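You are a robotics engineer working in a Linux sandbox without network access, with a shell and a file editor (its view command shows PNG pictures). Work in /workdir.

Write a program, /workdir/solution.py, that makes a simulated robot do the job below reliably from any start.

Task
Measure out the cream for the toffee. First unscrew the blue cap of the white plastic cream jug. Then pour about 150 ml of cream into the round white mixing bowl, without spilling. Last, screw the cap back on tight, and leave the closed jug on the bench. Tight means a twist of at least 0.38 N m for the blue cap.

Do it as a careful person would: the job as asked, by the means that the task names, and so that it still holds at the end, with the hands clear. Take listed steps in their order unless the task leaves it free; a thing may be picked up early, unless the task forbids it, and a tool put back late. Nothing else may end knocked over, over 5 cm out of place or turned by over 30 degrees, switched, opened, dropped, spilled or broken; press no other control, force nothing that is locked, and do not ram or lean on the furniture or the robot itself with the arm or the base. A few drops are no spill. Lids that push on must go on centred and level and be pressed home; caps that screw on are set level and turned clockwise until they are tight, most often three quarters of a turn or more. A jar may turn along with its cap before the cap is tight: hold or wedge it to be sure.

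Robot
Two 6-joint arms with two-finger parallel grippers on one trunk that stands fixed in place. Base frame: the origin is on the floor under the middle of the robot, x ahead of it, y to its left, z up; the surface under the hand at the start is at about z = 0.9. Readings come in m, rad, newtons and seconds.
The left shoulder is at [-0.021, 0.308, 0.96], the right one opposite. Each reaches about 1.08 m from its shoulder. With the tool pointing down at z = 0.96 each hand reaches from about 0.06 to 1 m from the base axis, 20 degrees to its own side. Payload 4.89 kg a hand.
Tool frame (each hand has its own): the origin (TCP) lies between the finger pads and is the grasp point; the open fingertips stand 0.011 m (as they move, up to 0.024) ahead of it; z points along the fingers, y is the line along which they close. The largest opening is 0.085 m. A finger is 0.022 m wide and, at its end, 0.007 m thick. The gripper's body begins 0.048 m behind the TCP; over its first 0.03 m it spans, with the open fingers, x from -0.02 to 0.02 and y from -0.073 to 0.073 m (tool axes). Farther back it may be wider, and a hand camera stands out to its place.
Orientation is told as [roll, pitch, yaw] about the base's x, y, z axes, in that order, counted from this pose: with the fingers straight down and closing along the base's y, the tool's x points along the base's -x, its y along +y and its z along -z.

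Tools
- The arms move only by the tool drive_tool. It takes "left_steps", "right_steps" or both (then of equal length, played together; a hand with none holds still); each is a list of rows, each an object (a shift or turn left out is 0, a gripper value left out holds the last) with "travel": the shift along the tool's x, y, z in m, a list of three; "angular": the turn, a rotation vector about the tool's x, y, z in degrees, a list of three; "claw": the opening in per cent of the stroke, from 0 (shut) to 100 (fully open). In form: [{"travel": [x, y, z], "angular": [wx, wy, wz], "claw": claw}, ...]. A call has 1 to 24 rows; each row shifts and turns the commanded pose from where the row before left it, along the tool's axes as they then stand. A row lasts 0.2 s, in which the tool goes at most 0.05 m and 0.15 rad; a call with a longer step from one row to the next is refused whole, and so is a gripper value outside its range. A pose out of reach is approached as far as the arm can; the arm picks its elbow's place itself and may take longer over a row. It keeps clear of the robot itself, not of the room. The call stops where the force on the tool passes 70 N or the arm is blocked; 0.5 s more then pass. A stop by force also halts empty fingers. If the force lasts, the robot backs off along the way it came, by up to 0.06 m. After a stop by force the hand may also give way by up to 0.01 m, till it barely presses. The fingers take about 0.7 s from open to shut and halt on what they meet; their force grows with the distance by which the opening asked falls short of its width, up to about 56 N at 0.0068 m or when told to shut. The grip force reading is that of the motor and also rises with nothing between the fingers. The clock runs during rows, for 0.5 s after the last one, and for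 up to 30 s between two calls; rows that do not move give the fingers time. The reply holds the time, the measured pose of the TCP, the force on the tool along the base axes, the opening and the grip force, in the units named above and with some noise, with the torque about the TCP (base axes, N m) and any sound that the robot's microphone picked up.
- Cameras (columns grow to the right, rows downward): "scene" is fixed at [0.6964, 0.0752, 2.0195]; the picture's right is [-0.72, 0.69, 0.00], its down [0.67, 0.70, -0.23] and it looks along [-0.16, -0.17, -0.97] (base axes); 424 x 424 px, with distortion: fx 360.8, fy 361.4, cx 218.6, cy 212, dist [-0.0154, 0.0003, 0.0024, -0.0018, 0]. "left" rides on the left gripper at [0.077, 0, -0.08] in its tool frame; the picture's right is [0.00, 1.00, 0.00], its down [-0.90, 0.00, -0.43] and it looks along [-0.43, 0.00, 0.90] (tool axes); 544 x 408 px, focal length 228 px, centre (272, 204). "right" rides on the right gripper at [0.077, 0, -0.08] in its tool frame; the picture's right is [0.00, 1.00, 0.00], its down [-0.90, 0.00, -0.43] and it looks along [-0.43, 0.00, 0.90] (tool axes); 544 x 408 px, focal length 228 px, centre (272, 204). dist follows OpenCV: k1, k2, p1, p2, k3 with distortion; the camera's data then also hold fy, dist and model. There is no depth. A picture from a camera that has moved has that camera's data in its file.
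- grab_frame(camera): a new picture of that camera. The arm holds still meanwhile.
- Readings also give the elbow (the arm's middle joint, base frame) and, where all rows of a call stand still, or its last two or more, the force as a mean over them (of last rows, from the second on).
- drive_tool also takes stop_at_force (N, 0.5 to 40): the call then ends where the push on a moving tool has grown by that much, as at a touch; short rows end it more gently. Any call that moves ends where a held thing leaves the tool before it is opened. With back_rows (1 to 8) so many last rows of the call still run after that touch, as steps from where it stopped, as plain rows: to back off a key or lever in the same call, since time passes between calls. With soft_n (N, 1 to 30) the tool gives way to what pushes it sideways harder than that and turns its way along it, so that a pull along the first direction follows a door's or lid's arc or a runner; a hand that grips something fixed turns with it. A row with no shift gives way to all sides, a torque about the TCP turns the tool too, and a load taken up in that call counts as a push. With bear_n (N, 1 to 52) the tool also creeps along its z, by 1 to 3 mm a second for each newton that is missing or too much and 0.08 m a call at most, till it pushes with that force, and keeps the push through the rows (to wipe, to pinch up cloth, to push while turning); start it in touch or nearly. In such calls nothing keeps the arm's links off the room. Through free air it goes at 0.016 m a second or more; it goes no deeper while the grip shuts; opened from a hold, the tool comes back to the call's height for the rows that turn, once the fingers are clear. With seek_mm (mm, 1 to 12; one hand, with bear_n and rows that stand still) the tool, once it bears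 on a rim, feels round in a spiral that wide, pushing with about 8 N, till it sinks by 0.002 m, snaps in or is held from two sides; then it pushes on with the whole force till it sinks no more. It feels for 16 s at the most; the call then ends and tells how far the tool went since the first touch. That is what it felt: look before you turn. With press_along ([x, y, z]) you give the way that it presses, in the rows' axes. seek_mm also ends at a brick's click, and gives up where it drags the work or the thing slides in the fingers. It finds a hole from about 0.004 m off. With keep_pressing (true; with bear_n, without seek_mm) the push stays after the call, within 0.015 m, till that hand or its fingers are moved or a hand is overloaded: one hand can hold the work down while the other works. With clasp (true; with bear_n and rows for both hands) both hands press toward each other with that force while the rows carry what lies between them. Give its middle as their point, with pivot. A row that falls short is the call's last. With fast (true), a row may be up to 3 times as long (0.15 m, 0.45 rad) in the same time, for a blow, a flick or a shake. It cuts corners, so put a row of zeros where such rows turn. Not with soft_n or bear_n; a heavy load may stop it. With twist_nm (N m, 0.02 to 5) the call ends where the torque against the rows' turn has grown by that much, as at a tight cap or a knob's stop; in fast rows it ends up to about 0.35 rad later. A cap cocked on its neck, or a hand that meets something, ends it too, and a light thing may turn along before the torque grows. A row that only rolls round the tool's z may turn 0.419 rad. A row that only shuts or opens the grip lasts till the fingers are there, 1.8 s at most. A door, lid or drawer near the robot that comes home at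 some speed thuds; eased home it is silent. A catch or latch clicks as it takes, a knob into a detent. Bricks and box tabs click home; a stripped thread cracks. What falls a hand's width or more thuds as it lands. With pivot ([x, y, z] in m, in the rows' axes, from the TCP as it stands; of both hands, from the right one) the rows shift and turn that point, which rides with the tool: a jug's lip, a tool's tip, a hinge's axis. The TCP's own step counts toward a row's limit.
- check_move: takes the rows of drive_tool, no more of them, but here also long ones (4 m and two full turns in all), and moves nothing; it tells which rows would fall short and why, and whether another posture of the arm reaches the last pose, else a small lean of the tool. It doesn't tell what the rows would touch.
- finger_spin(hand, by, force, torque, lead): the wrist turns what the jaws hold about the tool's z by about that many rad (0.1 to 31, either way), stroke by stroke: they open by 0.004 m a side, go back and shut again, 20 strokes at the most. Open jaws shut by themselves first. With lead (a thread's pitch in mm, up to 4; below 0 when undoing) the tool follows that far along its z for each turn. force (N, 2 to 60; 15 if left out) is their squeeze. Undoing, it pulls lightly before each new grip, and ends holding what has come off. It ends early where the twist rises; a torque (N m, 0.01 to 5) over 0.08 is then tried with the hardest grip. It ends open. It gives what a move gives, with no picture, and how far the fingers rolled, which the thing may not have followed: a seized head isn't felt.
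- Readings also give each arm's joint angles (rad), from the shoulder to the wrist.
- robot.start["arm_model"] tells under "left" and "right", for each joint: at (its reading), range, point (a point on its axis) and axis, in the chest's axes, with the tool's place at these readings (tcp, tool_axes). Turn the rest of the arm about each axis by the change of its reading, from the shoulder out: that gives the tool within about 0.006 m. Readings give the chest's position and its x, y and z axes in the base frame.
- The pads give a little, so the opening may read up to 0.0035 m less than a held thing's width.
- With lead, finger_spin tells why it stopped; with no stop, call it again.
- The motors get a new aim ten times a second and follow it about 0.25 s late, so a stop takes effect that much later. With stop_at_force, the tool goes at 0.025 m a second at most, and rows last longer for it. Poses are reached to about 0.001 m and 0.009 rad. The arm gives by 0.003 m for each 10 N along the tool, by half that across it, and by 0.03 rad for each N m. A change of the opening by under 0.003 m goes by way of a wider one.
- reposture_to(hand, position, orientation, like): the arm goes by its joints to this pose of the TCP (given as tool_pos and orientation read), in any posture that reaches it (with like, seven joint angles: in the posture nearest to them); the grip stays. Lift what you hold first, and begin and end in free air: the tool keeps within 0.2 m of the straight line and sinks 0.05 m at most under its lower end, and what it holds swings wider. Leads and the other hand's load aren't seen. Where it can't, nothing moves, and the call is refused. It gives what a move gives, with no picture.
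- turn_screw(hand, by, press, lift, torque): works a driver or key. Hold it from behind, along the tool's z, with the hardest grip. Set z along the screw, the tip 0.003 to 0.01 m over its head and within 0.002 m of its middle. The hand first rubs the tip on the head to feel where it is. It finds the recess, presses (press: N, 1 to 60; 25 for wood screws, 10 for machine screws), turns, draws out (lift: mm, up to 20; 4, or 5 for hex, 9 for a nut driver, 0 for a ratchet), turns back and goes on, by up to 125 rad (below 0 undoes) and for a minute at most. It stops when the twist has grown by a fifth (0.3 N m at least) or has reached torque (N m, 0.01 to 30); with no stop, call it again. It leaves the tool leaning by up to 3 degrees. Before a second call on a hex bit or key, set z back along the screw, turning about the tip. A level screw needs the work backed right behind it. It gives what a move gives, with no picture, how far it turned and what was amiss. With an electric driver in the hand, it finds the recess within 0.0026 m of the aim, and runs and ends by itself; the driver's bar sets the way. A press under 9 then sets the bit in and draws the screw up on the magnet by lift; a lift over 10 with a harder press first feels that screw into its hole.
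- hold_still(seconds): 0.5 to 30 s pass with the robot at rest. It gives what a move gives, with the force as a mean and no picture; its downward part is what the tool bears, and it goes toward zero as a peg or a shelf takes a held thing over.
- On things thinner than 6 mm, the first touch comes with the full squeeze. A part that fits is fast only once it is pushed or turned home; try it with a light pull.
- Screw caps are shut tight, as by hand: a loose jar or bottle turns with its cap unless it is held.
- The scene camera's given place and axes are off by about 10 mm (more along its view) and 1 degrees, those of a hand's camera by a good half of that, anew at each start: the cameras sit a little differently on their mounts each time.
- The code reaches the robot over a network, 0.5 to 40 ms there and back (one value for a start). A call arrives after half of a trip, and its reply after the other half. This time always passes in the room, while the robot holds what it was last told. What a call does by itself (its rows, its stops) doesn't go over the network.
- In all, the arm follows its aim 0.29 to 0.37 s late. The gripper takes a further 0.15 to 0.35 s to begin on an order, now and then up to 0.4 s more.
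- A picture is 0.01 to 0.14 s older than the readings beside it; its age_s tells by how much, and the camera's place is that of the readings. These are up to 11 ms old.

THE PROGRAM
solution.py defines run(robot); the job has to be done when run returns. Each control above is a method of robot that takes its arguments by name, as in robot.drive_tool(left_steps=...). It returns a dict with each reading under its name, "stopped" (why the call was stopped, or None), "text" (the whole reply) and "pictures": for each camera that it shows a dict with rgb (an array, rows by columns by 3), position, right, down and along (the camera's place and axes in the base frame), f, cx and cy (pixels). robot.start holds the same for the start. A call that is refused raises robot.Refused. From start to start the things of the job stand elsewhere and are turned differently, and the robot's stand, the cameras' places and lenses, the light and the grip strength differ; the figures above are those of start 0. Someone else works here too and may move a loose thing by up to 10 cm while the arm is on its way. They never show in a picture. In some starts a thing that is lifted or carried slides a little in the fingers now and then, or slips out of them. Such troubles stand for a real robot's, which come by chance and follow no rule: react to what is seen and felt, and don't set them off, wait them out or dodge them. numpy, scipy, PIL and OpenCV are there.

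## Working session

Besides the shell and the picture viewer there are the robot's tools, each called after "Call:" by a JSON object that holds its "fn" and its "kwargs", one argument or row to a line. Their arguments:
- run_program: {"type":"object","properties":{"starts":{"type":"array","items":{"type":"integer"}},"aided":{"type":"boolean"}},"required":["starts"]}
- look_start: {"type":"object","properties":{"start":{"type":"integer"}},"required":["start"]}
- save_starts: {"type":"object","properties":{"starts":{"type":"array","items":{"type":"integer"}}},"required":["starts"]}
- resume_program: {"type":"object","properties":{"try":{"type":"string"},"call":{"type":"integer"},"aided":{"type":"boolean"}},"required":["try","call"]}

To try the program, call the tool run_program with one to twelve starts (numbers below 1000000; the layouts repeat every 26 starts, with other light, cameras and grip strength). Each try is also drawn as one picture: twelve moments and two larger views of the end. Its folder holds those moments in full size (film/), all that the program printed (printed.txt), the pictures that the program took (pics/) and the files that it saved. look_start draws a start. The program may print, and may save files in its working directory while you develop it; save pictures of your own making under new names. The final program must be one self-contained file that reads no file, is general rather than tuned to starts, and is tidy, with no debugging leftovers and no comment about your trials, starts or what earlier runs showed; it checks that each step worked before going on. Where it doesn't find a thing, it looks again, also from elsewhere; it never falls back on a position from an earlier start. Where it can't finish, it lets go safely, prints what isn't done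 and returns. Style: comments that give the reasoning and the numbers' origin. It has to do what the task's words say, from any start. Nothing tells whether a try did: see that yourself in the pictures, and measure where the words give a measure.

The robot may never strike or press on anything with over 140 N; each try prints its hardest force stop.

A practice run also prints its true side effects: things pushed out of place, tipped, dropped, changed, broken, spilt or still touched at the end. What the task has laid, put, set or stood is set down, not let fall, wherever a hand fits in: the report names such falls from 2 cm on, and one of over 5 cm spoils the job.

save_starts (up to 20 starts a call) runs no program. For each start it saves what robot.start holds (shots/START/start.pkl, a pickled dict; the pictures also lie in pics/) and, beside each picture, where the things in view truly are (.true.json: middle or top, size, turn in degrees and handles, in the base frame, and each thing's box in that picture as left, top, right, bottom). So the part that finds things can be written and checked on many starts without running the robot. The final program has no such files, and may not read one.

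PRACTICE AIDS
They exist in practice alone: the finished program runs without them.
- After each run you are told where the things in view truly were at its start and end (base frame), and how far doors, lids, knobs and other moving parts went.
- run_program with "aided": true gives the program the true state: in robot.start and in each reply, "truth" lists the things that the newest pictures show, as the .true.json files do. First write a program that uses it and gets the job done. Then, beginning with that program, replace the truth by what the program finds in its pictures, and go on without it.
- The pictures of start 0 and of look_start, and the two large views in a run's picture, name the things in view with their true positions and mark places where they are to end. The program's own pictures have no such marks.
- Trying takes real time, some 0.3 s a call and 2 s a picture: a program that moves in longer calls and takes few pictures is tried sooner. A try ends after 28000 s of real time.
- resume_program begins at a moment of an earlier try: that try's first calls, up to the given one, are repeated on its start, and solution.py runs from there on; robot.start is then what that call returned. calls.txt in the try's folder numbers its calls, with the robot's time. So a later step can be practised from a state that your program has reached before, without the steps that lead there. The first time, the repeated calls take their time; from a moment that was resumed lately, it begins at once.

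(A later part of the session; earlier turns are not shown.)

```bash
cd /workdir; cat dev/p2.py
```

```text
# ---------------------------------------------------------------- the arms and the room

class Trouble(Exception):
    """A step did not work out as it should; it may be tried again."""


def tool_axes(yaw, lean=0.0):
    """The tool with its fingers closing level, leaning from straight down so as to point along `yaw`."""
    return turn(np.multiply.outer(yaw, UP)) @ turn(np.multiply.outer(lean, [0, -1, 0])) @ TOOL_DOWN


def dot(a, b):
    return (a * b).sum(-1)


class Arm:
    """One arm in the posture it starts in (elbow up), with its links as chains of balls."""

    # Balls along the upper arm, elbow, forearm and three wrist links: how many, and their radius.
    LINKS = ((7, 0.055), (3, 0.06), (9, 0.042), (4, 0.045), (3, 0.045), (5, 0.043))
    # Balls in the tool frame (x, y, z, radius): the camera, the box opposite it, knuckles, open fingers.
    HAND = np.array([(0.08, 0, -0.092, 0.03), (-0.05, 0, -0.1, 0.032)] + [
        (0, s * y, z, r) for s in (-1, 1) for y, z, r in
        ((0.02, -0.066, 0.024), (0.052, -0.062, 0.024), (0.054, -0.032, 0.016), (0.047, -0.015, 0.012),
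         (0.046, 0.002, 0.012))])
    RADII = np.concatenate([np.full(count, radius) for count, radius in LINKS] + [HAND[:, 3]])
    NEAR_LINKS, WRIST_ON, GRIPPER = np.s_[:17], np.s_[19:], np.s_[29:]

    def __init__(self, start, hand):
        model = start["arm_model"][hand]
        points, axes = np.array(model["point"]), np.array(model["axis"])
        side = unit(points[1] - points[0])
        self.mirror = np.array([1.0, -1.0 if hand == "left" else 1.0, 1.0])
        self.base = points[0] + start["chest position"]
        self.offsets = (points[[1, 3, 5]] - points[0]) @ side
        self.upper, self.fore = (np.linalg.norm(np.cross(points[b] - points[a], side)) for a, b in ((1, 3), (3, 4)))
        self.wrist = abs((points[6] - points[5]) @ axes[5])
        self.tool = abs((model["tcp"] - points[5]) @ axes[6])
        # Stay off the joints' ends, and off a straight wrist, where the posture could flip.
        self.limits = np.delete(model["range"], 2, 0) + [0.15, -0.15]
        self.limits[4] = 0.35, np.pi - 0.35

    def joints(self, tcp, axes):
        """Joint angles for tool poses; NaN where one is out of reach."""
        x, z = axes[..., 0] * self.mirror, axes[..., 2] * self.mirror
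        centre = (tcp - self.base) * self.mirror - self.tool * z
        with np.errstate(invalid="ignore"):
            pan = (np.arctan2(centre[..., 1], centre[..., 0])
                   - np.arcsin(self.offsets[2] / np.hypot(centre[..., 0], centre[..., 1])))
            out, side = heading(pan), heading(pan + np.pi / 2)
            droop = np.arctan2(-dot(z, out), -z[..., 2])
            link = np.cos(droop)[..., None] * out - np.sin(droop)[..., None] * UP
            far, high = dot(centre - self.wrist * link, out), dot(centre - self.wrist * link, UP)
            elbow = np.arccos((far ** 2 + high ** 2 - self.upper ** 2 - self.fore ** 2) / (2 * self.upper * self.fore))
        lift = np.arctan2(far, high) - np.arctan2(self.fore * np.sin(elbow), self.upper + self.fore * np.cos(elbow))
        roll = np.arctan2(dot(np.cross(x, link), z), -dot(link, x))
        return np.stack([pan, lift, elbow, lift + elbow - droop, np.arccos(np.clip(dot(z, side), -1, 1)), roll], -1)

    def shape(self, joints):
        """The TCP, the tool's axes and the balls' middles at these joint angles."""
        pan, lift, elbow, bend, swing, roll = np.moveaxis(joints[..., None], -2, 0)
        out, side = heading(pan[..., 0]), heading(pan[..., 0] + np.pi / 2)
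        droop = lift + elbow - bend
        link = np.cos(droop) * out - np.sin(droop) * UP
        z = np.cos(swing) * side - np.sin(swing) * (np.sin(droop) * out + np.cos(droop) * UP)
        x = -np.cos(roll) * link - np.sin(roll) * np.cross(z, link)
        at_elbow = self.upper * (np.sin(lift) * out + np.cos(lift) * UP)
        at_wrist = at_elbow + self.fore * (np.sin(lift + elbow) * out + np.cos(lift + elbow) * UP)
        a, b, c = (offset * side for offset in self.offsets)
        centre = at_wrist + c + self.wrist * link
        ends = ((a, at_elbow + a), (at_elbow + b + 0.02 * side, at_elbow + a + 0.01 * side),
                (at_elbow + b, at_wrist + b), (at_wrist + b - 0.015 * side, at_wrist + c),
                (at_wrist + c - 0.015 * link, centre), (centre - 0.015 * z, centre + (self.tool - 0.1) * z))
        links = np.concatenate([np.linspace(*pair, count, axis=-2) for pair, (count, _) in zip(ends, self.LINKS)], -2)
        tcp = self.base + (centre + self.tool * z) * self.mirror
        x, z = x * self.mirror, z * self.mirror
        axes = np.stack([x, np.cross(z, x), z], -1)
        hand = tcp[..., None, :] + self.HAND[:, :3] @ np.swapaxes(axes, -1, -2)
        return tcp, axes, np.concatenate([self.base + links * self.mirror, hand], -2)


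class Room:
    """The kitchen's furniture, laid out from where the bowl is first seen on its scale."""

    # Boxes as (x from, x to, y from, y to, z from, z to): x and y from the middle of the scale's
    # platform, z from the bench top. They were measured in the camera pictures, to about 0.01 m.
    FURNITURE = np.array([
        (-0.30, 9, -9, 9, -9, 0),                       # bench
        (-0.37, 9, -9, -0.63, -9, 9),                   # tray rack
        (0.115, 9, -9, 9, 0.395, 9),                    # shelves, with all that is on them
        (0.12, 0.16, -0.57, -0.53, 0, 9),               # their post
        (0.26, 9, -9, 9, 0, 9),                         # socket and back rail
        (-0.175, 0.1, -0.105, 0.105, 0, SCALE_HEIGHT),  # scale
        (-0.21, 9, 0.16, 9, 0, 0.08)])                  # hob
    PAN_TOP, PAN_RADIUS = (0.02, 0.32, 0.215), 0.17     # with its handles
    TRUNK = np.array([(-0.06, 0.17, -0.55, 0.55, 0, 0.8), (-0.06, 0.03, -0.03, 0.03, 0, 9)])    # beam, mast

    def __init__(self, bowl):
        self.origin = at_height(bowl, BENCH_Z)
        self.bowl = bowl
        self.jug = None                 # the jug's place while it stands free, else None

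    def distance(self, points, with_jug=True):
        boxes = np.vstack([self.FURNITURE + np.repeat(self.origin, 2), self.TRUNK])
        beyond = np.maximum(boxes[:, 0::2] - points[..., None, :], points[..., None, :] - boxes[:, 1::2])
        nearest = (np.linalg.norm(np.maximum(beyond, 0), axis=-1) + np.minimum(beyond.max(-1), 0)).min(-1)
        drums = [(self.origin + self.PAN_TOP, self.PAN_RADIUS), (self.bowl, BOWL_RADIUS + 0.006)]   # with its spout
        if with_jug and self.jug is not None:
            drums += [(self.jug + 0.222 * UP, 0.077), (self.jug + 0.252 * UP, CAP_RADIUS)]      # handle, cap
        for top, radius in drums:
            beyond = np.stack([np.linalg.norm((points - top)[..., :2], axis=-1) - radius, (points - top)[..., 2]])
            nearest = np.minimum(nearest, np.linalg.norm(np.maximum(beyond, 0), axis=0) + np.minimum(beyond.max(0), 0))
        return nearest

    def on_bench(self, point):
        x, y, _ = point - self.origin
        return -0.33 < x < 0.26 and -0.63 < y < 0.3

    def is_free(self, point, radius):
        """Whether a place on the bench has this much free room round it."""
        return self.on_bench(point) and self.distance(at_height(point, BENCH_Z + 0.07), with_jug=False) > radius


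def gap_between(balls, radii, others, other_radii):
    squares = (dot(balls, balls)[..., None] + dot(others, others)[..., None, :]
               - 2 * balls @ np.swapaxes(others, -1, -2))
    return (np.sqrt(abs(squares)) - radii[:, None] - other_radii).min((-1, -2))


def straight(start, end, count=60):
    """Poses on the straight way from one pose (TCP, axes) to another."""
    share = np.linspace(0, 1, count)[:, None]
    return start[0] + share * (end[0] - start[0]), turn(share * turn_vector(end[1] @ start[1].T)) @ start[1]


class Hands:
    """The robot's controls in the base frame, with moves that keep off the room."""

    MARGIN = 0.04       # from the room and the other arm; the room is known to about 0.015

    def __init__(self, robot):
        self.robot, self.reading = robot, robot.start
        self.arms = {hand: Arm(robot.start, hand) for hand in OTHER}
        self.room = None
        self.camera_error = {camera: np.zeros(3) for camera in ("scene", "left", "right")}

    def call(self, control, **arguments):
        try:
            self.reading = getattr(self.robot, control)(**arguments)
        except self.robot.Refused as refusal:
            raise Trouble(f"{control} was refused: {refusal}") from refusal
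        return self.reading["stopped"] or ""

    def drive(self, hand, rows, **options):
        return self.call("drive_tool", **{hand + "_steps": rows}, **options)

    def pose(self, hand):
        spin = Rotation.from_euler("xyz", self.reading[hand + "_orientation"]).as_matrix()
        return np.array(self.reading[hand + "_tool_pos"]), spin @ TOOL_DOWN

    def joints(self, hand):
        return np.delete(self.reading[hand + "_joint angles"], 2)

    def balls(self, hand):
        return self.arms[hand].shape(self.joints(hand))[2]

    def width(self, hand):
        return self.reading[hand + "_grip_width"]

    def grip(self, hand, percent):
        self.drive(hand, [{"claw": percent}])
        return self.width(hand)

    def load(self, hand, seconds):
        """The mean weight (N) that a hand bears."""
        self.call("hold_still", seconds=seconds)
        return -self.reading[hand + "_mean force"][2]

    def bears(self, hand):
        """Whether the jug, of 9 to 10 N, hangs in a hand. A single reading is good to about 1 N."""
        return self.reading[hand + "_contact_force"][2] < -4 and self.width(hand) > 0.02

    def picture(self, camera):
        return self.robot.grab_frame(camera=camera)["pictures"][camera]

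    def view(self, camera):
        view = View(self.picture(camera))
        view.eye += self.camera_error[camera] @ view.axes
        for hand in OTHER:
            view.hide(self.balls(hand), Arm.RADII + (0.01 if camera == "scene" else 0))
        return view

    def clearance(self, hand, joints, with_jug=True, with_other=True):
        """The arm's least distance from anything at these joint angles; -1 where it can't take them."""
        arm = self.arms[hand]
        within = ((joints > arm.limits[:, 0]) & (joints < arm.limits[:, 1])).all(-1)
        return np.where(within, self.gap(hand, np.nan_to_num(joints), with_jug, with_other), -1.0)

    def gap(self, hand, joints, with_jug=True, with_other=True):
        balls, radii = self.arms[hand].shape(joints)[2], Arm.RADII
        gaps = [(self.room.distance(balls, with_jug) - radii).min(-1),
                gap_between(balls[..., Arm.GRIPPER, :], radii[Arm.GRIPPER],
                            balls[..., Arm.NEAR_LINKS, :], radii[Arm.NEAR_LINKS])]
        if with_other:
            gaps.append(gap_between(balls, radii, self.balls(OTHER[hand]), radii))
        return np.min(gaps, 0)

    def room_at(self, hand, tcp, axes, **options):
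        return self.clearance(hand, self.arms[hand].joints(tcp, axes), **options)

    def follow(self, hand, path, pace=1.0, **options):
        """Drive through closely spaced poses. Pace 1 is 0.2 m/s or 0.6 rad/s, four fifths of the limit.

        Tells whether a touch that was asked for ended the move; any other stop is trouble.
        """
        tcps, axes = path
        turns = Rotation.from_matrix(axes)
        effort = np.maximum(np.linalg.norm(np.diff(tcps, axis=0), axis=1) / 0.04,
                            (turns[:-1].inv() * turns[1:]).magnitude() / 0.12) / pace
        progress = np.append(0, np.cumsum(effort + 1e-9))
        # The first and last row of each call are half as long, so that the cream isn't jerked about.
        calls = int(np.ceil(progress[-1] / 23))
        lengths = np.array([0.5] + [1.0] * (int(np.ceil(progress[-1] / calls)) - 1) + [0.5])
        marks = np.append(0, np.cumsum(np.tile(lengths, calls)))
        marks = np.minimum(marks / marks[-1] * progress[-1], progress[-1])
        tcps = np.stack([np.interp(marks, progress, column) for column in tcps.T], -1)
        turns = Slerp(progress, turns)(marks)
        rows = [{"travel": shift.tolist(), "angular": spin.tolist()} for shift, spin in
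                zip(turns[:-1].inv().apply(np.diff(tcps, axis=0)), (turns[:-1].inv() * turns[1:]).as_rotvec(True))]
        for i in range(0, len(rows), len(lengths)):
            stop = self.drive(hand, rows[i:i + len(lengths)], **options)
            if "as much as was asked" in stop:
                return True
            if stop:
                raise Trouble(stop)
        return False

    def move(self, hand, tcp, axes=None, pace=0.5, **options):
        """A straight move."""
        now = self.pose(hand)
        return self.follow(hand, straight(now, (tcp, now[1] if axes is None else axes)), pace, **options)

    def settle(self, hand, tcp, axes):
        """A straight move that ends within 1 mm: a long one alone misses by up to 3 mm."""
        for _ in range(3):
            now = self.pose(hand)
            if np.linalg.norm(now[0] - tcp) < 0.001 and np.linalg.norm(turn_vector(axes @ now[1].T)) < 0.012:
                break
            self.move(hand, tcp, axes)

    def route(self, hand, goal):
        """Joint angles along a free way to `goal`: the direct one, bent at two points as far as needed."""
        arm, start = self.arms[hand], self.joints(hand)
        share = np.linspace(0, 1, 37)
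        direct = start + share[:, None] * (goal - start)
        bumps = np.stack([np.interp(share, [0, 1 / 3, 2 / 3, 1], row) for row in np.eye(4)[1:3]], -1)
        # Where an end of the way is nearer to something than the margin, the way need only draw off from there.
        first, last = self.gap(hand, direct[[0, -1]]) - 0.003
        wanted = np.minimum(self.MARGIN, np.minimum(first + 0.15 * share, last + 0.15 * (1 - share)))
        low, high = np.minimum(arm.limits[:, 0], start), np.maximum(arm.limits[:, 1], start)
        random = np.random.default_rng(0)
        bends = np.zeros((1, 2, 6))
        for spread in (0.1, 0.2, 0.4, 0.4, 0.2, 0.2, 0.1, 0.1, 0.05, 0):
            ways = np.clip(direct + bumps @ bends, low, high)
            gaps = self.gap(hand, ways)
            lack = np.maximum(wanted - gaps, 0)
            best = np.argmin(100 * (lack.max(1) + lack.mean(1)) + np.linalg.norm(bends, axis=(1, 2)))
            if lack[best].max() < 0.003:
                break
            bends = bends[best] + spread * random.normal(size=(80, 2, 6)) * np.linspace(0, 1, 80)[:, None, None]
        if (gaps[best] < np.minimum(wanted - 0.004, 0.015)).any():
            raise Trouble(f"no free way for the {hand} arm")
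        return ways[best]

    def travel(self, hand, tcp, axes, pace=1.0):
        """Go to a pose through free air."""
        goal = self.arms[hand].joints(tcp, axes)
        if self.clearance(hand, goal) < 0:
            raise Trouble(f"no room for the {hand} arm at {np.round(tcp, 3)}")
        if abs(goal - self.joints(hand)).max() > 0.02:
            self.follow(hand, self.arms[hand].shape(self.route(hand, goal))[:2], pace)

    def wait_near(self, hand, tcp, axes, others_way=None):
        """Go to the roomy place nearest to `tcp`, clear also of the joint angles that the other arm is to take."""
        tcps = tcp + lattice(0.15, 0.03, 0.06) + 0.06 * UP
        joints = self.arms[hand].joints(tcps, axes)
        gap = self.clearance(hand, joints)
        if others_way is not None:
            balls = self.arms[hand].shape(np.nan_to_num(joints))[2]
            for others in self.arms[OTHER[hand]].shape(others_way)[2]:
                gap = np.minimum(gap, gap_between(balls, Arm.RADII, others, Arm.RADII))
        cost = np.linalg.norm(tcps - tcp, axis=1) + 20 * np.maximum(self.MARGIN + 0.01 - gap, 0)
        self.travel(hand, tcps[cost.argmin()], axes)

    def rise(self, hand, z):
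        """Take a hand straight up, or up and back where a shelf is over it, till all of it is above z."""
        tcp, axes = self.pose(hand)
        short = z - (self.balls(hand)[:, 2] - Arm.RADII)[Arm.WRIST_ON].min()
        if short > 0:
            ends = [tcp + short * UP - [back, 0, 0] for back in (0, 0.04, 0.08, 0.14, 0.2)]
            rooms = [self.room_at(hand, *straight((tcp, axes), (end, axes), 8), with_jug=False)[1:].min()
                     for end in ends]
            self.move(hand, ends[np.argmax(np.minimum(rooms, 0.02))])
```

```bash
cd /workdir; sed -n 1,330p dev/p3.py
```

```text
# ---------------------------------------------------------------- pouring

WANTED_ML = 150
NEWTONS_PER_ML = 0.00981        # cream is as dense as water to within 1 %
EMPTY_JUG_NEWTONS = 0.5
# The tilt at which cream reaches the lip, by the millilitres in the jug; worked out from its shape.
FILL_ML, BRIM_DEGREES = [329, 538, 749, 963, 1200, 1327, 1410], [92, 88, 84, 80, 75, 70, 60]
ML_PER_DEGREE = 53              # the slope of that table
LIP = np.array([0.0, 0.014, JUG_HEIGHT])


class Gauge:
    """How much cream has left the jug, told from its weight at the wrist.

    A mean over T seconds is good to 0.12 N / sqrt(T), or 9 ml for 2 s: too rough to stop on. So a
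    particle filter ties the weighings together by how a jug pours: the surplus that stands above
    the lip runs off with a time constant of some 9 s. That gives the amount to about 5 ml.
    """

    COUNT, NOISE = 6000, 0.12

    def __init__(self, hands, seconds):
        self.hands, self.random = hands, np.random.default_rng(0)
        self.full = self.random.normal(self.read(seconds), self.NOISE / np.sqrt(seconds), self.COUNT)
        self.lag = np.exp(self.random.uniform(np.log(4), np.log(16), self.COUNT))
        self.poured, self.surplus = np.zeros(self.COUNT), np.zeros(self.COUNT)
        self.time = hands.reading["t"]

    def read(self, seconds):
        weight = self.hands.load("left", seconds)
        if not self.hands.bears("left"):
            raise Trouble("the jug has left the hand")
        return weight

    def amount(self):
        return self.poured.mean()

    def flow(self):
        return np.mean(np.maximum(self.surplus, 0) / self.lag)

    def brim(self):
        left = (self.full.mean() - EMPTY_JUG_NEWTONS) / NEWTONS_PER_ML - self.amount()
        return np.interp(left, FILL_ML, BRIM_DEGREES)

    def begin(self):
        """The hand is at the brim's tilt; the jug, sagging in the pads, lags it by an unknown angle."""
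        self.surplus = ML_PER_DEGREE * self.random.uniform(-17, 4, self.COUNT)
        self.time = self.hands.reading["t"]

    def tipped(self, degrees):
        self.surplus += self.random.normal(ML_PER_DEGREE * degrees, 8, self.COUNT)

    def weigh(self, seconds):
        weight = self.read(seconds)
        elapsed, self.time = self.hands.reading["t"] - self.time, self.hands.reading["t"]
        # One guess in a hundred allows for the jug having just turned in the fingers.
        self.surplus += self.random.normal(0, np.where(self.random.random(self.COUNT) < 0.01, 150, 3))
        midway, gone = (np.maximum(self.surplus, 0) * (1 - np.exp(-t / self.lag))
                        for t in (elapsed - seconds / 2, elapsed))
        misfit = (self.full - NEWTONS_PER_ML * (self.poured + midway) - weight) ** 2 * seconds / self.NOISE ** 2
        odds = np.cumsum(np.exp((misfit.min() - misfit) / 2))
        kept = np.searchsorted(odds / odds[-1], (np.arange(self.COUNT) + 0.5) / self.COUNT)
        self.full, self.lag = self.full[kept], self.lag[kept] * self.random.lognormal(0, 0.03, self.COUNT)
        self.poured, self.surplus = (self.poured + gone)[kept], (self.surplus - gone)[kept]
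        log("weigh", seconds, (self.full.mean() - weight) / NEWTONS_PER_ML, "est", self.amount(), self.poured.std(), "surplus", np.percentile(self.surplus, [25, 75]), "lag", self.lag.mean(), self.full.mean())


class Pourer:
    """The left hand with the open jug in it, steered by the jug's lip."""

    LIFT = 0.03 * UP

    def __init__(self, hands, place, yaw):
        self.hands, self.yaw = hands, yaw
        tcp, axes = hands.pose("left")
        self.lip = place + turn(yaw * UP) @ LIP
        self.pivot = (self.lip - tcp) @ axes        # the lip in the tool frame
        self.grip = turn(-yaw * UP) @ axes          # the tool's axes in the jug's frame
        self.way = straight((tcp + self.LIFT, axes), (tcp + self.LIFT, axes), 1)
        hands.move("left", tcp + self.LIFT, pace=0.2)

    def plan(self, tilt):
        """Lay out the way to the bowl, arriving at this tilt (degrees), with the yaw that leaves most room.

        The jug tips as it goes, which keeps it low and the wrist under the shelf. The lip ends short
        of the bowl's middle, as the stream leaps ahead, and as low as the fingers clear the rim.
        """
        bowl, best = self.hands.room.bowl, -np.inf
        for yaw in np.radians([-10, 0, -20, 10, -30, -40]):
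            lips = bowl + [(-0.025, -0.2, 0.09), (0, -0.1, 0.095), (0, -0.03, 0.085)] @ turn(yaw * UP).T
            stations = np.column_stack([[self.lip + self.LIFT, *lips], [self.yaw, (self.yaw + 2 * yaw) / 3, yaw, yaw],
                                        -np.radians([0, tilt / 2, tilt - 6, tilt])])
            steps = np.vstack([np.linspace(a, b, 15) for a, b in zip(stations, stations[1:])])
            axes = Rotation.from_euler("ZX", steps[:, 3:]).as_matrix() @ self.grip
            way = steps[:, :3] - axes @ self.pivot, axes
            gap = min(self.hands.room_at("left", *way, with_jug=False).min(), 0.003)
            if gap > best:
                best, chosen = gap, way
        if best < -0.01:        # the model has the fingers open, 0.013 further out than they are
            raise Trouble("there is no room to pour")
        log("pour plan", best, chosen[0][-1])
        return chosen

    def go_to_bowl(self, tilt):
        self.way = self.plan(tilt)
        self.hands.follow("left", self.way, pace=0.5)

    def follow_bowl(self, tilt):
        """Hop to where the bowl now is, high enough for all of the jug to clear its rim."""
        way, hop = self.plan(tilt), 0.07 * UP
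        self.hands.move("left", self.way[0][-1] + hop, pace=0.3)
        for height in (hop, 0):
            self.hands.move("left", way[0][-1] + height, way[1][-1], pace=0.3)
        self.way = way

    def tip(self, degrees):
        count = int(abs(degrees) // 3) + 1
        rows = [{"angular": (-self.grip[0] * degrees / count).tolist()}] * count
        stop = self.hands.drive("left", rows, pivot=self.pivot.tolist())
        if stop:
            raise Trouble(stop)

    def trickle(self, gauge):
        """Keep a thin stream running, thinner toward the end, till the gauge tells the wanted amount."""
        for _ in range(50):
            gauge.weigh(2)
            missing = WANTED_ML - gauge.amount()
            if missing < 1 + 1.7 * gauge.flow():        # it runs on for half a weighing and the tip back
                return
            # A surplus of 55 ml makes 6 ml a second. Going by the upper quartile errs toward too little.
            degrees = min((min(missing + 10, 55) - np.percentile(gauge.surplus, 75)) / ML_PER_DEGREE, 1)
            if not -0.5 < degrees < 0.15:
                self.tip(degrees)
                gauge.tipped(degrees)
        raise Trouble("the cream does not run")

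    def measure_out(self, gauge):
        """Pour, stop the stream, weigh at leisure, and top up if it is short."""
        gauge.begin()
        for _ in range(4):
            self.trickle(gauge)
            self.tip(-4)
            gauge.tipped(-4)
            gauge.weigh(15)
            if gauge.amount() > WANTED_ML - 8:
                return

    def come_back(self):
        """Back along the way from wherever the hand is on it."""
        (tcps, axes), now = self.way, self.hands.pose("left")
        i = (np.linalg.norm(tcps - now[0], axis=1) + 0.1 * np.linalg.norm(axes - now[1], axis=(1, 2))).argmin()
        self.hands.follow("left", (np.array([now[0], *tcps[i::-1]]), np.array([now[1], *axes[i::-1]])), pace=0.5)


# ---------------------------------------------------------------- the job

# The jug is worked on to the right of the scale, clear of shelf and rack, with its handle turned
# away from the left hand. Its body is wider than the jaws, so that hand takes it by the waist; a
# roll of the wrist then tips it to the left, over the bowl.
WORK_SPOT, WORK_YAW = np.array([-0.12, -0.30, 0.0]), np.radians(-25)
WAIST, WAIST_LEAN = 0.177 * UP, np.radians(70)
WAIST_WIDTH, CAP_WIDTH, NECK_WIDTH = 0.059, 0.043, 0.031
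CREAM_Z = BENCH_Z + 0.057               # the jug's centre of mass, with about a litre in it
TOP_GRIP_Z = CAP_ON_JUG + 0.005         # the fingertips just clear the handle
HOVER_Z = CAP_ON_JUG + 0.085            # from here the hand's camera sees the whole jug, past a held cap
OVER_JUG = tool_axes(WORK_YAW + np.pi / 2)      # the camera to the side, from where the handle shows best
# Where a hand waits and looks over the bench: x, y, z from the foot of the scale, yaw, lean.
LOOKOUTS = {"left": [(-0.22, 0.08, 0.42, 0.0, 0.4), (-0.3, 0.0, 0.45, -0.7, 0.5)],
            "right": [(-0.33, -0.4, 0.42, 0.0, 0.3), (-0.15, -0.3, 0.45, 0.5, 0.0), (-0.2, -0.42, 0.35, 0.3, 0.7)]}
CAP_WAITS = np.array([-0.17, -0.42, 0.36])      # clear of the tipped jug, in sight of the bowl


class Job:
    def __init__(self, robot):
        self.hands = Hands(robot)
        self.room = None
        self.place = self.yaw = None    # the jug, as last seen; None once that can't be trusted
        self.capped = True              # whether the cap sits on the jug
        self.screwed = True             # and whether it is in its thread, rather than loose
        self.tight_z = None             # the cap's height before it was undone, as the right camera makes it
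        self.gauge = None
        self.poured = False

    # ------------------------------------------------------------ looking

    def survey(self):
        """Find the bowl, and with it the furniture; true up the cameras."""
        hands = self.hands
        for hand in OTHER:
            error, score = mount_error(View(hands.picture(hand)), *hands.pose(hand))
            log("mount", hand, error, score)
            if score > 0.3:
                hands.camera_error[hand] = error
        ahead = np.array([0.6, 0.05, BENCH_Z + SCALE_HEIGHT + BOWL_HEIGHT])
        for camera in ("scene", "left", "right"):
            rough, score = fit_bowl(hands.view(camera), ahead, 0.35)
            if score > 0.5:
                break
        else:
            hands.move("left", hands.pose("left")[0] + [-0.02, 0.04, 0.0])      # uncovers more, sees anew
            raise Trouble("the bowl is not to be seen")
        self.room = hands.room = Room(rough)
        # The scene camera's tilt makes up to 0.035 m on the bench; a hand's camera is nearer, and so better.
        for hand, lookout in (("left", 0), ("left", 1), ("right", 1)):
            self.park(hand, lookout)
            rim, score = fit_bowl(hands.view(hand), rough, 0.06)
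            if score > 0.5:
                scene = hands.view("scene")
                rough, score = fit_bowl(scene, rim, 0.06)
                if score > 0.45:
                    hands.camera_error["scene"] += scene.axes @ (rim - rough)
                self.room = hands.room = Room(rim)
                log("bowl", rim, rough, score)
                return
        raise Trouble("the cameras don't agree on the bowl")

    def park(self, hand, lookout=0, others_way=None):
        *offset, yaw, lean = LOOKOUTS[hand][lookout]
        self.hands.wait_near(hand, self.room.origin + offset, tool_axes(yaw, lean), others_way)

    def search(self, name, spot):
        """Apply `spot` to pictures from one place after another till it finds the thing."""
        found = spot(self.hands.view("scene"))
        for hand, lookout in (("right", 0), ("right", 1), ("right", 2), ("left", 1), ("left", 0)):
            if found is not None:
                break
            self.park(hand, lookout)
            found = spot(self.hands.view("scene"))
            if found is None:
                found = spot(self.hands.view(hand))
        if found is None:
            raise Trouble(f"the {name} is not to be seen")
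        return found

    def spot_cap(self, view, heights, misfit=0.1):
        """The cap's middle, if it shows at one of these heights.

        In full view it misfits by less than 0.06, the label's blue band by about 0.2 and more.
        """
        fits = [fit_cap(view, patch, z) for patch in blue_patches(view) for z in heights]
        log("spot_cap", [(f[0], round(f[2], 3)) for f in fits])
        fits = [fit for fit in fits if fit[2] < misfit and self.room.on_bench(fit[0])]
        return min(fits, key=lambda fit: fit[2])[0] if fits else None

    def spot_jug(self, view):
        """The jug's place and yaw: by its cap, or, while it is open, by its outline anywhere on the free bench."""
        if self.capped:
            cap = self.spot_cap(view, [CAP_ON_JUG], 0.16)
            fits = [] if cap is None else [fit_jug(view, cap, 0.012, True)]
        else:
            cells = [cell for cell in self.room.origin + lattice(0.6, 0.1) if self.room.is_free(cell, 0.0)]
            fits = [fit_jug(view, cell, 0.05, False) for cell in cells]
            fits = [fit for fit in fits if self.room.is_free(fit[0], 0.02)]
        best = max(fits, key=lambda fit: fit[2], default=(None, None, 0))
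        log("spot_jug", *best, np.array(sorted(f[2] for f in fits)[-5:]))
        return best[:2] if best[2] > 0.42 else None

    def find_jug(self):
        if self.place is None:
            self.place, self.yaw = self.search("jug", self.spot_jug)
            self.room.jug = self.place

    def check_jug(self, hand, yaw=None):
        """Measure the jug from close by, to 2 mm, and see that nobody has moved it away."""
        view = self.hands.view(hand)
        near = self.spot_cap(view, [CAP_ON_JUG]) if self.capped else self.place
        if near is not None:
            place, yaw, score = fit_jug(view, near, 0.008 if self.capped else 0.032, self.capped, yaw)
            log("check_jug", near, place, np.degrees(yaw), score, "was", self.place, np.degrees(self.yaw))
            if self.capped:
                place = at_height(near, BENCH_Z)
            if score > 0.33 and np.linalg.norm(place - self.place) < 0.035:
                self.place, self.yaw, self.room.jug = place, yaw, place
                return
        raise Trouble("the jug is not where it was")

    def check_bowl(self):
        """Find the bowl again; tells whether it has been moved."""
        for camera in ("scene", "right", "left"):
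            rim, score = fit_bowl(self.hands.view(camera), self.room.bowl, 0.12)
            log("check_bowl", camera, rim, score)
            if score > 0.45:
                moved = np.linalg.norm(rim - self.room.bowl) > 0.015
                if moved:
                    self.room.bowl = rim
                return moved
        raise Trouble("the bowl is not to be seen")

    def measure_cap(self, held):
        """The middle and the lean of the cap before the right hand's camera."""
        view = self.hands.view("right")
        # The glossy pads mirror a held cap, so its outline is no good to the left and right.
        arcs = abs(COMPASS[:, 1]) >= (0.55 if held else 0)
        fits = [fit_cap(view, patch[arcs], level=not held) for patch in blue_patches(view)]
        fits = [fit for fit in fits if np.linalg.norm(fit[0] - self.hands.pose("right")[0]) < (0.04 if held else 0.12)]
        middle, lean, misfit = min(fits, key=lambda fit: fit[2], default=(None, None, 1))
        log("measure_cap", middle, lean, misfit)
        if misfit > 0.1:
            raise Trouble("the cap is not to be seen")
        return middle, lean

    def holds(self, hand, width):
        return abs(self.hands.width(hand) - width) < 0.007

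    # ------------------------------------------------------------ handling the jug

    def carry_way(self, share):
        """Points on the way of the jug's top to the work spot: first away from the scale, then along it."""
        share = share[:, None]
        shift = self.room.origin + WORK_SPOT - self.place
        return at_height(self.place, TOP_GRIP_Z) + shift * np.hstack([share ** 2, 1 - (1 - share) ** 2, share])

    def plan_carry(self):
        """A grip on the jug's top: hand, yaw from the handle, lean, the turn it can give the jug, joint angles.

        By the shelf or the rack only a leaning hand fits, and the whole turn may take a second grip.
        """
        needed = wrap(WORK_YAW - self.yaw)
        yaws = self.yaw + np.radians(np.arange(0, 360, 15))
        yaw, lean, part = (a.reshape(-1, 1) for a in np.meshgrid(yaws, np.radians([0, 20, 35, 50, 65]), [1, 0.5, 0]))
        share, back = np.array([0, *np.linspace(0, 1, 7), 1]), np.array([0.08] + [0] * 7 + [0.08])
        axes = tool_axes(yaw + part * needed * share, lean)
        tcps = self.carry_way(share) - back[:, None] * axes[..., 2]
        plans = []
        # A cap that is loose or off belongs in the right hand, which leaves the open jug to the left.
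        for hand in ("right", "left") if self.screwed else ("right",) if self.capped else ("left",):
            joints = self.hands.arms[hand].joints(tcps, axes)
            gap = self.hands.clearance(hand, joints, with_jug=False, with_other=False).min(1)
```

```bash
cd /workdir; sed -n 330,630p dev/p3.py; cat dev/dbg.py dev/x0.py dev/x1.py
```

```text
            gap = self.hands.clearance(hand, joints, with_jug=False, with_other=False).min(1)
            gap[abs(np.diff(joints, axis=1)).max((1, 2)) > 2] = -1      # the wrist would pass its end
            # In order of weight: room to spare, getting done with one grip, the right hand, an upright
            # hand, and, as the open neck isn't round like the cap, a grip across its flat sides.
            askew = 0 if self.capped else abs(np.sin(2 * (yaw - self.yaw)))
            cost = (1000 * (gap < 0.008) + 100 * np.maximum(0.03 - gap, 0) + 0.5 * (hand == "left")
                    + (0.6 * (1 - part) * abs(needed) + 0.5 * lean + 0.3 * askew)[:, 0]
                    + 0.05 * np.nan_to_num(abs(joints[:, 0] - self.hands.joints(hand))).max(1))
            i = cost.argmin()
            plans.append((cost[i], hand, yaw[i, 0] - self.yaw, lean[i, 0], part[i, 0] * needed, joints[i]))
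            log("plan", hand, cost[i], gap[i], np.degrees(plans[-1][2:5]))
        if min(plans)[0] > 1000:
            raise Trouble("there is no room to take hold of the jug")
        return min(plans)[1:]

    def carry_jug(self):
        """Take the jug by its top toward the work spot."""
        hands = self.hands
        hand, across, lean, spin, joints = self.plan_carry()
        self.park(OTHER[hand], others_way=joints)
        axes = tool_axes(self.yaw + across, lean)
        hands.travel(hand, at_height(self.place, TOP_GRIP_Z) - 0.08 * axes[:, 2], axes)
        self.check_jug(hand, self.yaw)
        if not self.capped:
            axes = tool_axes(self.yaw + across, lean)
        top = at_height(self.place, TOP_GRIP_Z)
        self.reach(hand, top, axes, 0.045 * axes[:, 2])
        self.take(hand, CAP_WIDTH if self.capped else NECK_WIDTH)
        lift = 0.02 * UP        # low over the bench, but with room to slide a little in the fingers
        hands.move(hand, top + lift, pace=0.2)
        if not hands.bears(hand):
            self.capped = self.screwed
            raise Trouble("the jug did not come up with the hand")
        # Should it slide down till it meets the bench, the move ends there rather than drag it over.
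        share = np.linspace(0, 1, 40)
        way = self.carry_way(share) + lift, turn(share[:, None] * spin * UP) @ axes
        hands.follow(hand, way, pace=0.7, stop_at_force=4)
        self.yaw = wrap(self.yaw + turn_vector(hands.pose(hand)[1] @ axes.T)[2])
        self.set_down(hand, TOP_GRIP_Z - CREAM_Z)
        tcp, axes = hands.pose(hand)
        self.place = self.room.jug = at_height(tcp, BENCH_Z)
        hands.move(hand, tcp - 0.08 * axes[:, 2])

    def reach(self, hand, tcp, axes, approach):
        """Bring open fingers round a thing, feeling for a touch over the last stretch."""
        self.hands.move(hand, tcp - approach, axes)
        if self.hands.move(hand, tcp, axes, stop_at_force=3):
            self.hands.move(hand, tcp - approach, axes, pace=0.2)
            raise Trouble(f"the {hand} hand met something on its way in")
        self.hands.settle(hand, tcp, axes)

    def take(self, hand, width):
        self.hands.grip(hand, 0)
        if not self.holds(hand, width):
            raise Trouble(f"the {hand} hand shut to {self.hands.width(hand):.3f} m instead of {width} m")

    def set_down(self, hand, hang):
        """Stand the jug on the bench and let go. Its centre of mass is `hang` under the TCP."""
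        hands = self.hands
        weights, torques = zip(*[(hands.load(hand, 0.5), hands.reading[hand + "_wrist_torque"]) for _ in range(4)])
        weight = np.mean(weights)
        if hands.bears(hand):
            # A jug that has turned in the fingers pulls at the wrist like a pendulum; that tells its lean.
            tcp, axes = hands.pose(hand)
            lean = np.clip(at_height(np.mean(torques, 0), 0) / (weight * hang), -0.25, 0.25)
            log("set_down", weight, np.degrees(lean))
            if np.linalg.norm(lean) > 0.02:
                hands.move(hand, tcp, turn(lean) @ axes)
            if not hands.move(hand, tcp - 0.05 * UP, pace=0.07, stop_at_force=0.75 * weight):
                raise Trouble("the bench was not felt under the jug")
        hands.grip(hand, 100)

    def hover(self):
        self.hands.travel("right", at_height(self.place, HOVER_Z), OVER_JUG)
        self.check_jug("right")

    def at_work_spot(self):
        return np.linalg.norm(self.place - self.room.origin - WORK_SPOT) < 0.035 and abs(self.yaw - WORK_YAW) < 0.25

    def hold_jug(self):
        """Get the jug to the work spot and into the left hand, with the right hand over it."""
        if self.holds("left", WAIST_WIDTH):
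            return
        self.find_jug()
        for _ in range(5):
            if self.at_work_spot():
                if np.linalg.norm(self.hands.pose("left")[0] - at_height(self.place, HOVER_Z)) < 0.12:
                    self.park("left")
                self.hover()
                if self.at_work_spot():
                    break
            self.carry_jug()
        else:
            raise Trouble("the jug could not be brought to the work spot")
        self.hands.travel("left", self.place + WAIST - 0.11 * heading(self.yaw), tool_axes(self.yaw, WAIST_LEAN))
        self.check_jug("right", self.yaw)
        self.reach("left", self.place + WAIST, tool_axes(self.yaw, WAIST_LEAN), 0.065 * heading(self.yaw))
        self.take("left", WAIST_WIDTH)
        self.check_jug("right", self.yaw)

    # ------------------------------------------------------------ handling the cap

    def reach_cap(self):
        self.reach("right", at_height(self.place, TOP_GRIP_Z + 0.002), OVER_JUG, -0.025 * UP)

    def spin_cap(self, **how):
        """Turn the cap on the jug till finger_spin stops; gives why, and how far the fingers rolled."""
        rolled = 0.0
        for _ in range(3):
            stop = self.hands.call("finger_spin", hand="right", **how)
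            rolled += self.hands.reading.get("fingers rolled", 0.0)
            if stop:
                break
        return stop, rolled

    def seat_cap(self):
        """Set the held cap level on the neck, and let go of it."""
        hands = self.hands
        middle, lean = self.measure_cap(held=True)
        tcp, axes = hands.pose("right")
        # The picture tells the lean to about 0.05 rad; more than that is a cap that turned in the fingers.
        righting = turn(-lean) if np.linalg.norm(lean) > 0.07 else np.eye(3)
        # Started in its thread, the cap sits 0.003 m higher than tight; caught on the rim, 0.011 m or more.
        seated, axes = at_height(self.place, CAP_ON_JUG + 0.003) + righting @ (tcp - middle), righting @ axes
        hands.settle("right", seated + 0.02 * UP, axes)
        hands.move("right", seated - 0.008 * UP, axes, pace=0.04, stop_at_force=4)
        log("touch", hands.pose("right")[0] - seated)
        for _ in range(3):      # it may sink in two stages, off the rim and then off the thread
            if hands.pose("right")[0][2] > seated[2] + 0.002:
                hands.drive("right", [{}] * 3, bear_n=8, seek_mm=6)
                log("seek", hands.pose("right")[0] - seated)
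        if not -0.008 < hands.pose("right")[0][2] - seated[2] < 0.003:
            raise Trouble("the cap did not find the neck")
        hands.grip("right", 100)
        self.capped = True
        hands.move("right", at_height(self.place, HOVER_Z), OVER_JUG)
        self.check_jug("right", self.yaw)

    def over_bench(self, point):
        """Take the right hand over a point on the bench, turned and if need be leaning so as to have room below."""
        hands = self.hands
        yaw, lean = (np.radians(a.ravel()) for a in np.meshgrid(np.arange(-165, 180, 15), [0, 15, 30]))
        axes = tool_axes(yaw, lean)
        gaps = np.min([hands.room_at("right", at_height(point, BENCH_Z + z), axes) for z in (0.05, 0.1)], 0)
        axes = axes[np.argmax(np.minimum(gaps, 0.025) - 0.02 * lean + 0.001 * np.cos(yaw))]
        hands.travel("right", at_height(point, BENCH_Z + 0.1), axes)
        return axes

    def fetch_cap(self):
        """If the cap has left the hand, look for it; pick it up unless it has dropped back on the neck."""
        hands = self.hands
        if self.capped or self.holds("right", CAP_WIDTH):
            return
        self.stand_back()
        cap = self.search("cap", lambda view: self.spot_cap(view, [CAP_ON_BENCH, CAP_ON_JUG]))
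        self.capped = cap[2] > BENCH_Z + JUG_HEIGHT / 2
        if self.capped:
            return
        self.find_jug()
        axes = self.over_bench(cap)
        cap = self.spot_cap(hands.view("right"), [CAP_ON_BENCH])
        if cap is None or np.linalg.norm((cap - hands.pose("right")[0])[:2]) > 0.04:
            raise Trouble("the cap is not where it was")
        # The fingertips run 0.024 m ahead of the TCP as they shut.
        self.reach("right", at_height(cap, BENCH_Z + 0.025), axes, -0.02 * UP)
        self.take("right", CAP_WIDTH)
        hands.move("right", at_height(cap, BENCH_Z + 0.1))
        hands.wait_near("right", self.room.origin + CAP_WAITS, OVER_JUG)

    def lay_cap_down(self):
        if self.capped or not self.holds("right", CAP_WIDTH):
            return
        self.find_jug()
        spots = self.room.origin + WORK_SPOT + circle(0.14, 12)[0]
        self.over_bench(spots[self.hands.room_at("right", spots + 0.1 * UP, TOOL_DOWN).argmax()])
        self.hands.move("right", self.hands.pose("right")[0] - 0.1 * UP, pace=0.1, stop_at_force=4)
        self.hands.grip("right", 100)

    # ------------------------------------------------------------ the steps

    def unscrew(self):
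        hands = self.hands
        if not self.capped:
            return
        self.hold_jug()
        if self.tight_z is None:
            self.tight_z = self.measure_cap(held=False)[0][2]
        self.reach_cap()
        # A loose cap is only lifted off: turned back any further, it would take the jug along.
        if not (self.screwed and "come off" in self.spin_cap(by=-12, force=50, torque=1.5, lead=-3)[0]):
            self.take("right", CAP_WIDTH)
        tcp = hands.pose("right")[0]
        self.capped = self.screwed = False
        if hands.move("right", tcp + 0.02 * UP, stop_at_force=8):
            self.capped = self.screwed = True
            raise Trouble("the cap still hangs on its thread")
        hands.move("right", at_height(tcp, HOVER_Z))

    def pour(self):
        hands = self.hands
        if self.poured:
            return
        self.fetch_cap()
        self.unscrew()
        self.hold_jug()
        hands.wait_near("right", self.room.origin + CAP_WAITS, OVER_JUG)
        if not self.holds("right", CAP_WIDTH):
            raise Trouble("the cap has left the hand")
        self.check_bowl()
        pourer = Pourer(hands, self.place, self.yaw)
        try:
            if not hands.bears("left"):
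                raise Trouble("the jug did not come up with the hand")
            self.gauge = self.gauge or Gauge(hands, 20)
            # On the way the cream stays 12 degrees under the lip, more than a slide in the fingers makes.
            pourer.go_to_bowl(self.gauge.brim() - 12)
            if self.check_bowl():
                pourer.follow_bowl(self.gauge.brim() - 12)
            pourer.tip(11)
            pourer.measure_out(self.gauge)
            self.poured = True
        finally:
            if self.holds("left", WAIST_WIDTH):
                pourer.come_back()
                # The jug has turned in the pads; let go, it stands plumb again for the cap.
                self.set_down("left", BENCH_Z + WAIST[2] - CREAM_Z)
                hands.move("left", hands.pose("left")[0] - 0.11 * heading(self.yaw), pace=0.3)

    def screw_on(self):
        hands = self.hands
        self.fetch_cap()
        self.hold_jug()
        if not self.capped:
            self.seat_cap()
        self.check_seat(0.007)
        self.reach_cap()
        self.screwed = True
        # Half as much again as the 0.38 N m asked for: the wrist's reading is good to 0.02 N m.
        stop, rolled = self.spin_cap(by=14, force=30, torque=0.6, lead=3)
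        if "rose to the torque" not in stop:
            raise Trouble(f"the cap did not come tight: {stop}")
        hands.grip("right", 100)
        hands.move("right", at_height(self.place, HOVER_Z))
        self.hover()
        # A cocked cap is tight as well, but early and high. Three quarters of a turn sink it by 0.003 m.
        self.check_seat(0.003 if rolled > np.pi else 0.0015)

    def check_seat(self, allowance):
        """Take the cap off again if it sits higher than it did at first by more than this."""
        high = self.measure_cap(held=False)[0][2] - self.tight_z
        log("HIGH", high * 1000)
        if high > allowance:
            self.unscrew()
            raise Trouble("the cap went on crooked")

    def stand_back(self):
        """Let go of the jug and take both hands out of the way; a cap that is off stays in the hand."""
        if self.room is None:
            return
        self.place = None
        for hand in ("right", "left"):
            if self.hands.width(hand) < 0.08 and (hand == "left" or self.capped or not self.holds(hand, CAP_WIDTH)):
                self.hands.grip(hand, 100)
        for hand in ("right", "left"):
            self.hands.rise(hand, BENCH_Z + JUG_HEIGHT + 0.04)
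            self.park(hand)

    def attempt(self, step, tries=8):
        """Run a step; after any trouble stand back and go at it afresh. Tells whether it was done."""
        for again in range(tries):
            try:
                if again:
                    self.stand_back()
                step()
                return True
            except Trouble as trouble:
                print(f"{step.__name__}: {trouble}")
        return False


def run(robot):
    job = Job(robot)
    opened = job.attempt(job.survey) and job.attempt(job.unscrew)
    if opened:
        job.attempt(job.pour)
    closed = opened and job.attempt(job.screw_on)       # an opened jug is closed even if nothing was poured
    job.attempt(job.lay_cap_down, tries=3)
    clear = job.attempt(job.stand_back, tries=2)
    amount = job.gauge.amount() if job.gauge else 0.0
    for done, step in ((opened, "unscrewing the cap"), (job.poured and abs(amount - WANTED_ML) < 20, "pouring 150 ml"),
                       (closed, "screwing the cap on tight"), (clear, "taking the hands clear")):
        if not done:
            print("Not done:", step)
    print(f"Poured {amount:.0f} ml of cream, by weight.")


# ---- development logging (not part of the final file)
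import time as _time
np.set_printoptions(precision=4, suppress=True, linewidth=200)
_now = [0.0]
def log(*a):
    print(f"[{_now[0]:.0f}]", *[f"{x:.3f}" if isinstance(x, (float, np.floating)) else x for x in a])
_call = Hands.call
def _logged(self, control, **k):
    stop = _call(self, control, **k)
    r = self.reading; _now[0] = r["t"]
    if stop or control == "finger_spin":
        log("  STOP", control, stop[:110], r.get("fingers rolled", ""))
    with open("trace.txt", "a") as f:
        print(r["t"], control, {a: (len(b) if a.endswith("steps") else b) for a, b in k.items()},
              *[(h[0], r[h + "_tool_pos"], r[h + "_orientation"], r.get(h + "_mean force", r[h + "_contact_force"]), r[h + "_wrist_torque"], r[h + "_grip_width"]) for h in OTHER], stop,
              [l for l in r["text"].split("\n") if not l.startswith(("left", "right", "chest", "t:", "truth", "stopped"))], file=f)
    return stop
Hands.call = _logged
_pic = Hands.picture
def _picture(self, camera):
    o = self.robot.grab_frame(camera=camera)
    for t in o.get("truth", []):
        if t["name"] in ("cream jug", "blue cap"):
            log("    true", t["name"], t["centre"], t["yaw"], t["tilt"])
    return o["pictures"][camera]
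Hands.picture = _picture
_run = run
def run(robot):
    t0 = _time.time()
    try:
        _run(robot)
    except SystemExit:
        pass
    log("END real", _time.time() - t0, "cpu", _time.process_time())

def resumed(robot, left, right, bowl, scene=(0, 0, 0), **state):
    job = Job(robot); h = job.hands
    h.camera_error.update(left=np.array(left), right=np.array(right))
    h.camera_error["scene"] = h.view("scene").axes @ np.array(scene, float)
    job.room = h.room = Room(np.array(bowl))
    for k, v in state.items(): setattr(job, k, v)
    job.room.jug = job.place
    return job

def _run(robot):
    global WORK_SPOT, WORK_YAW
    job = resumed(robot, [-0.0009, -0.0102, 0.0108], [-0.0051, 0.0021, -0.0021], [0.635, 0.178, 1.107], place=np.array([0.5149, -0.1235, 0.9]), yaw=np.radians(-22), screwed=False, tight_z=1.1425)
    log("=== loose cap")
    if not job.attempt(job.unscrew, 2): return
    log("=== lay down")
    job.attempt(job.lay_cap_down, 3)
    job.stand_back()
    log("=== displace")
    keep = WORK_SPOT, WORK_YAW
    WORK_SPOT, WORK_YAW = np.array([-0.16, -0.2, 0]), np.radians(-60)
    def displace():
        job.find_jug(); job.carry_jug()
    job.attempt(displace, 2)
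    WORK_SPOT, WORK_YAW = keep
    job.stand_back()
    log("=== screw on")
    job.attempt(job.screw_on, 4)
    job.stand_back()
```

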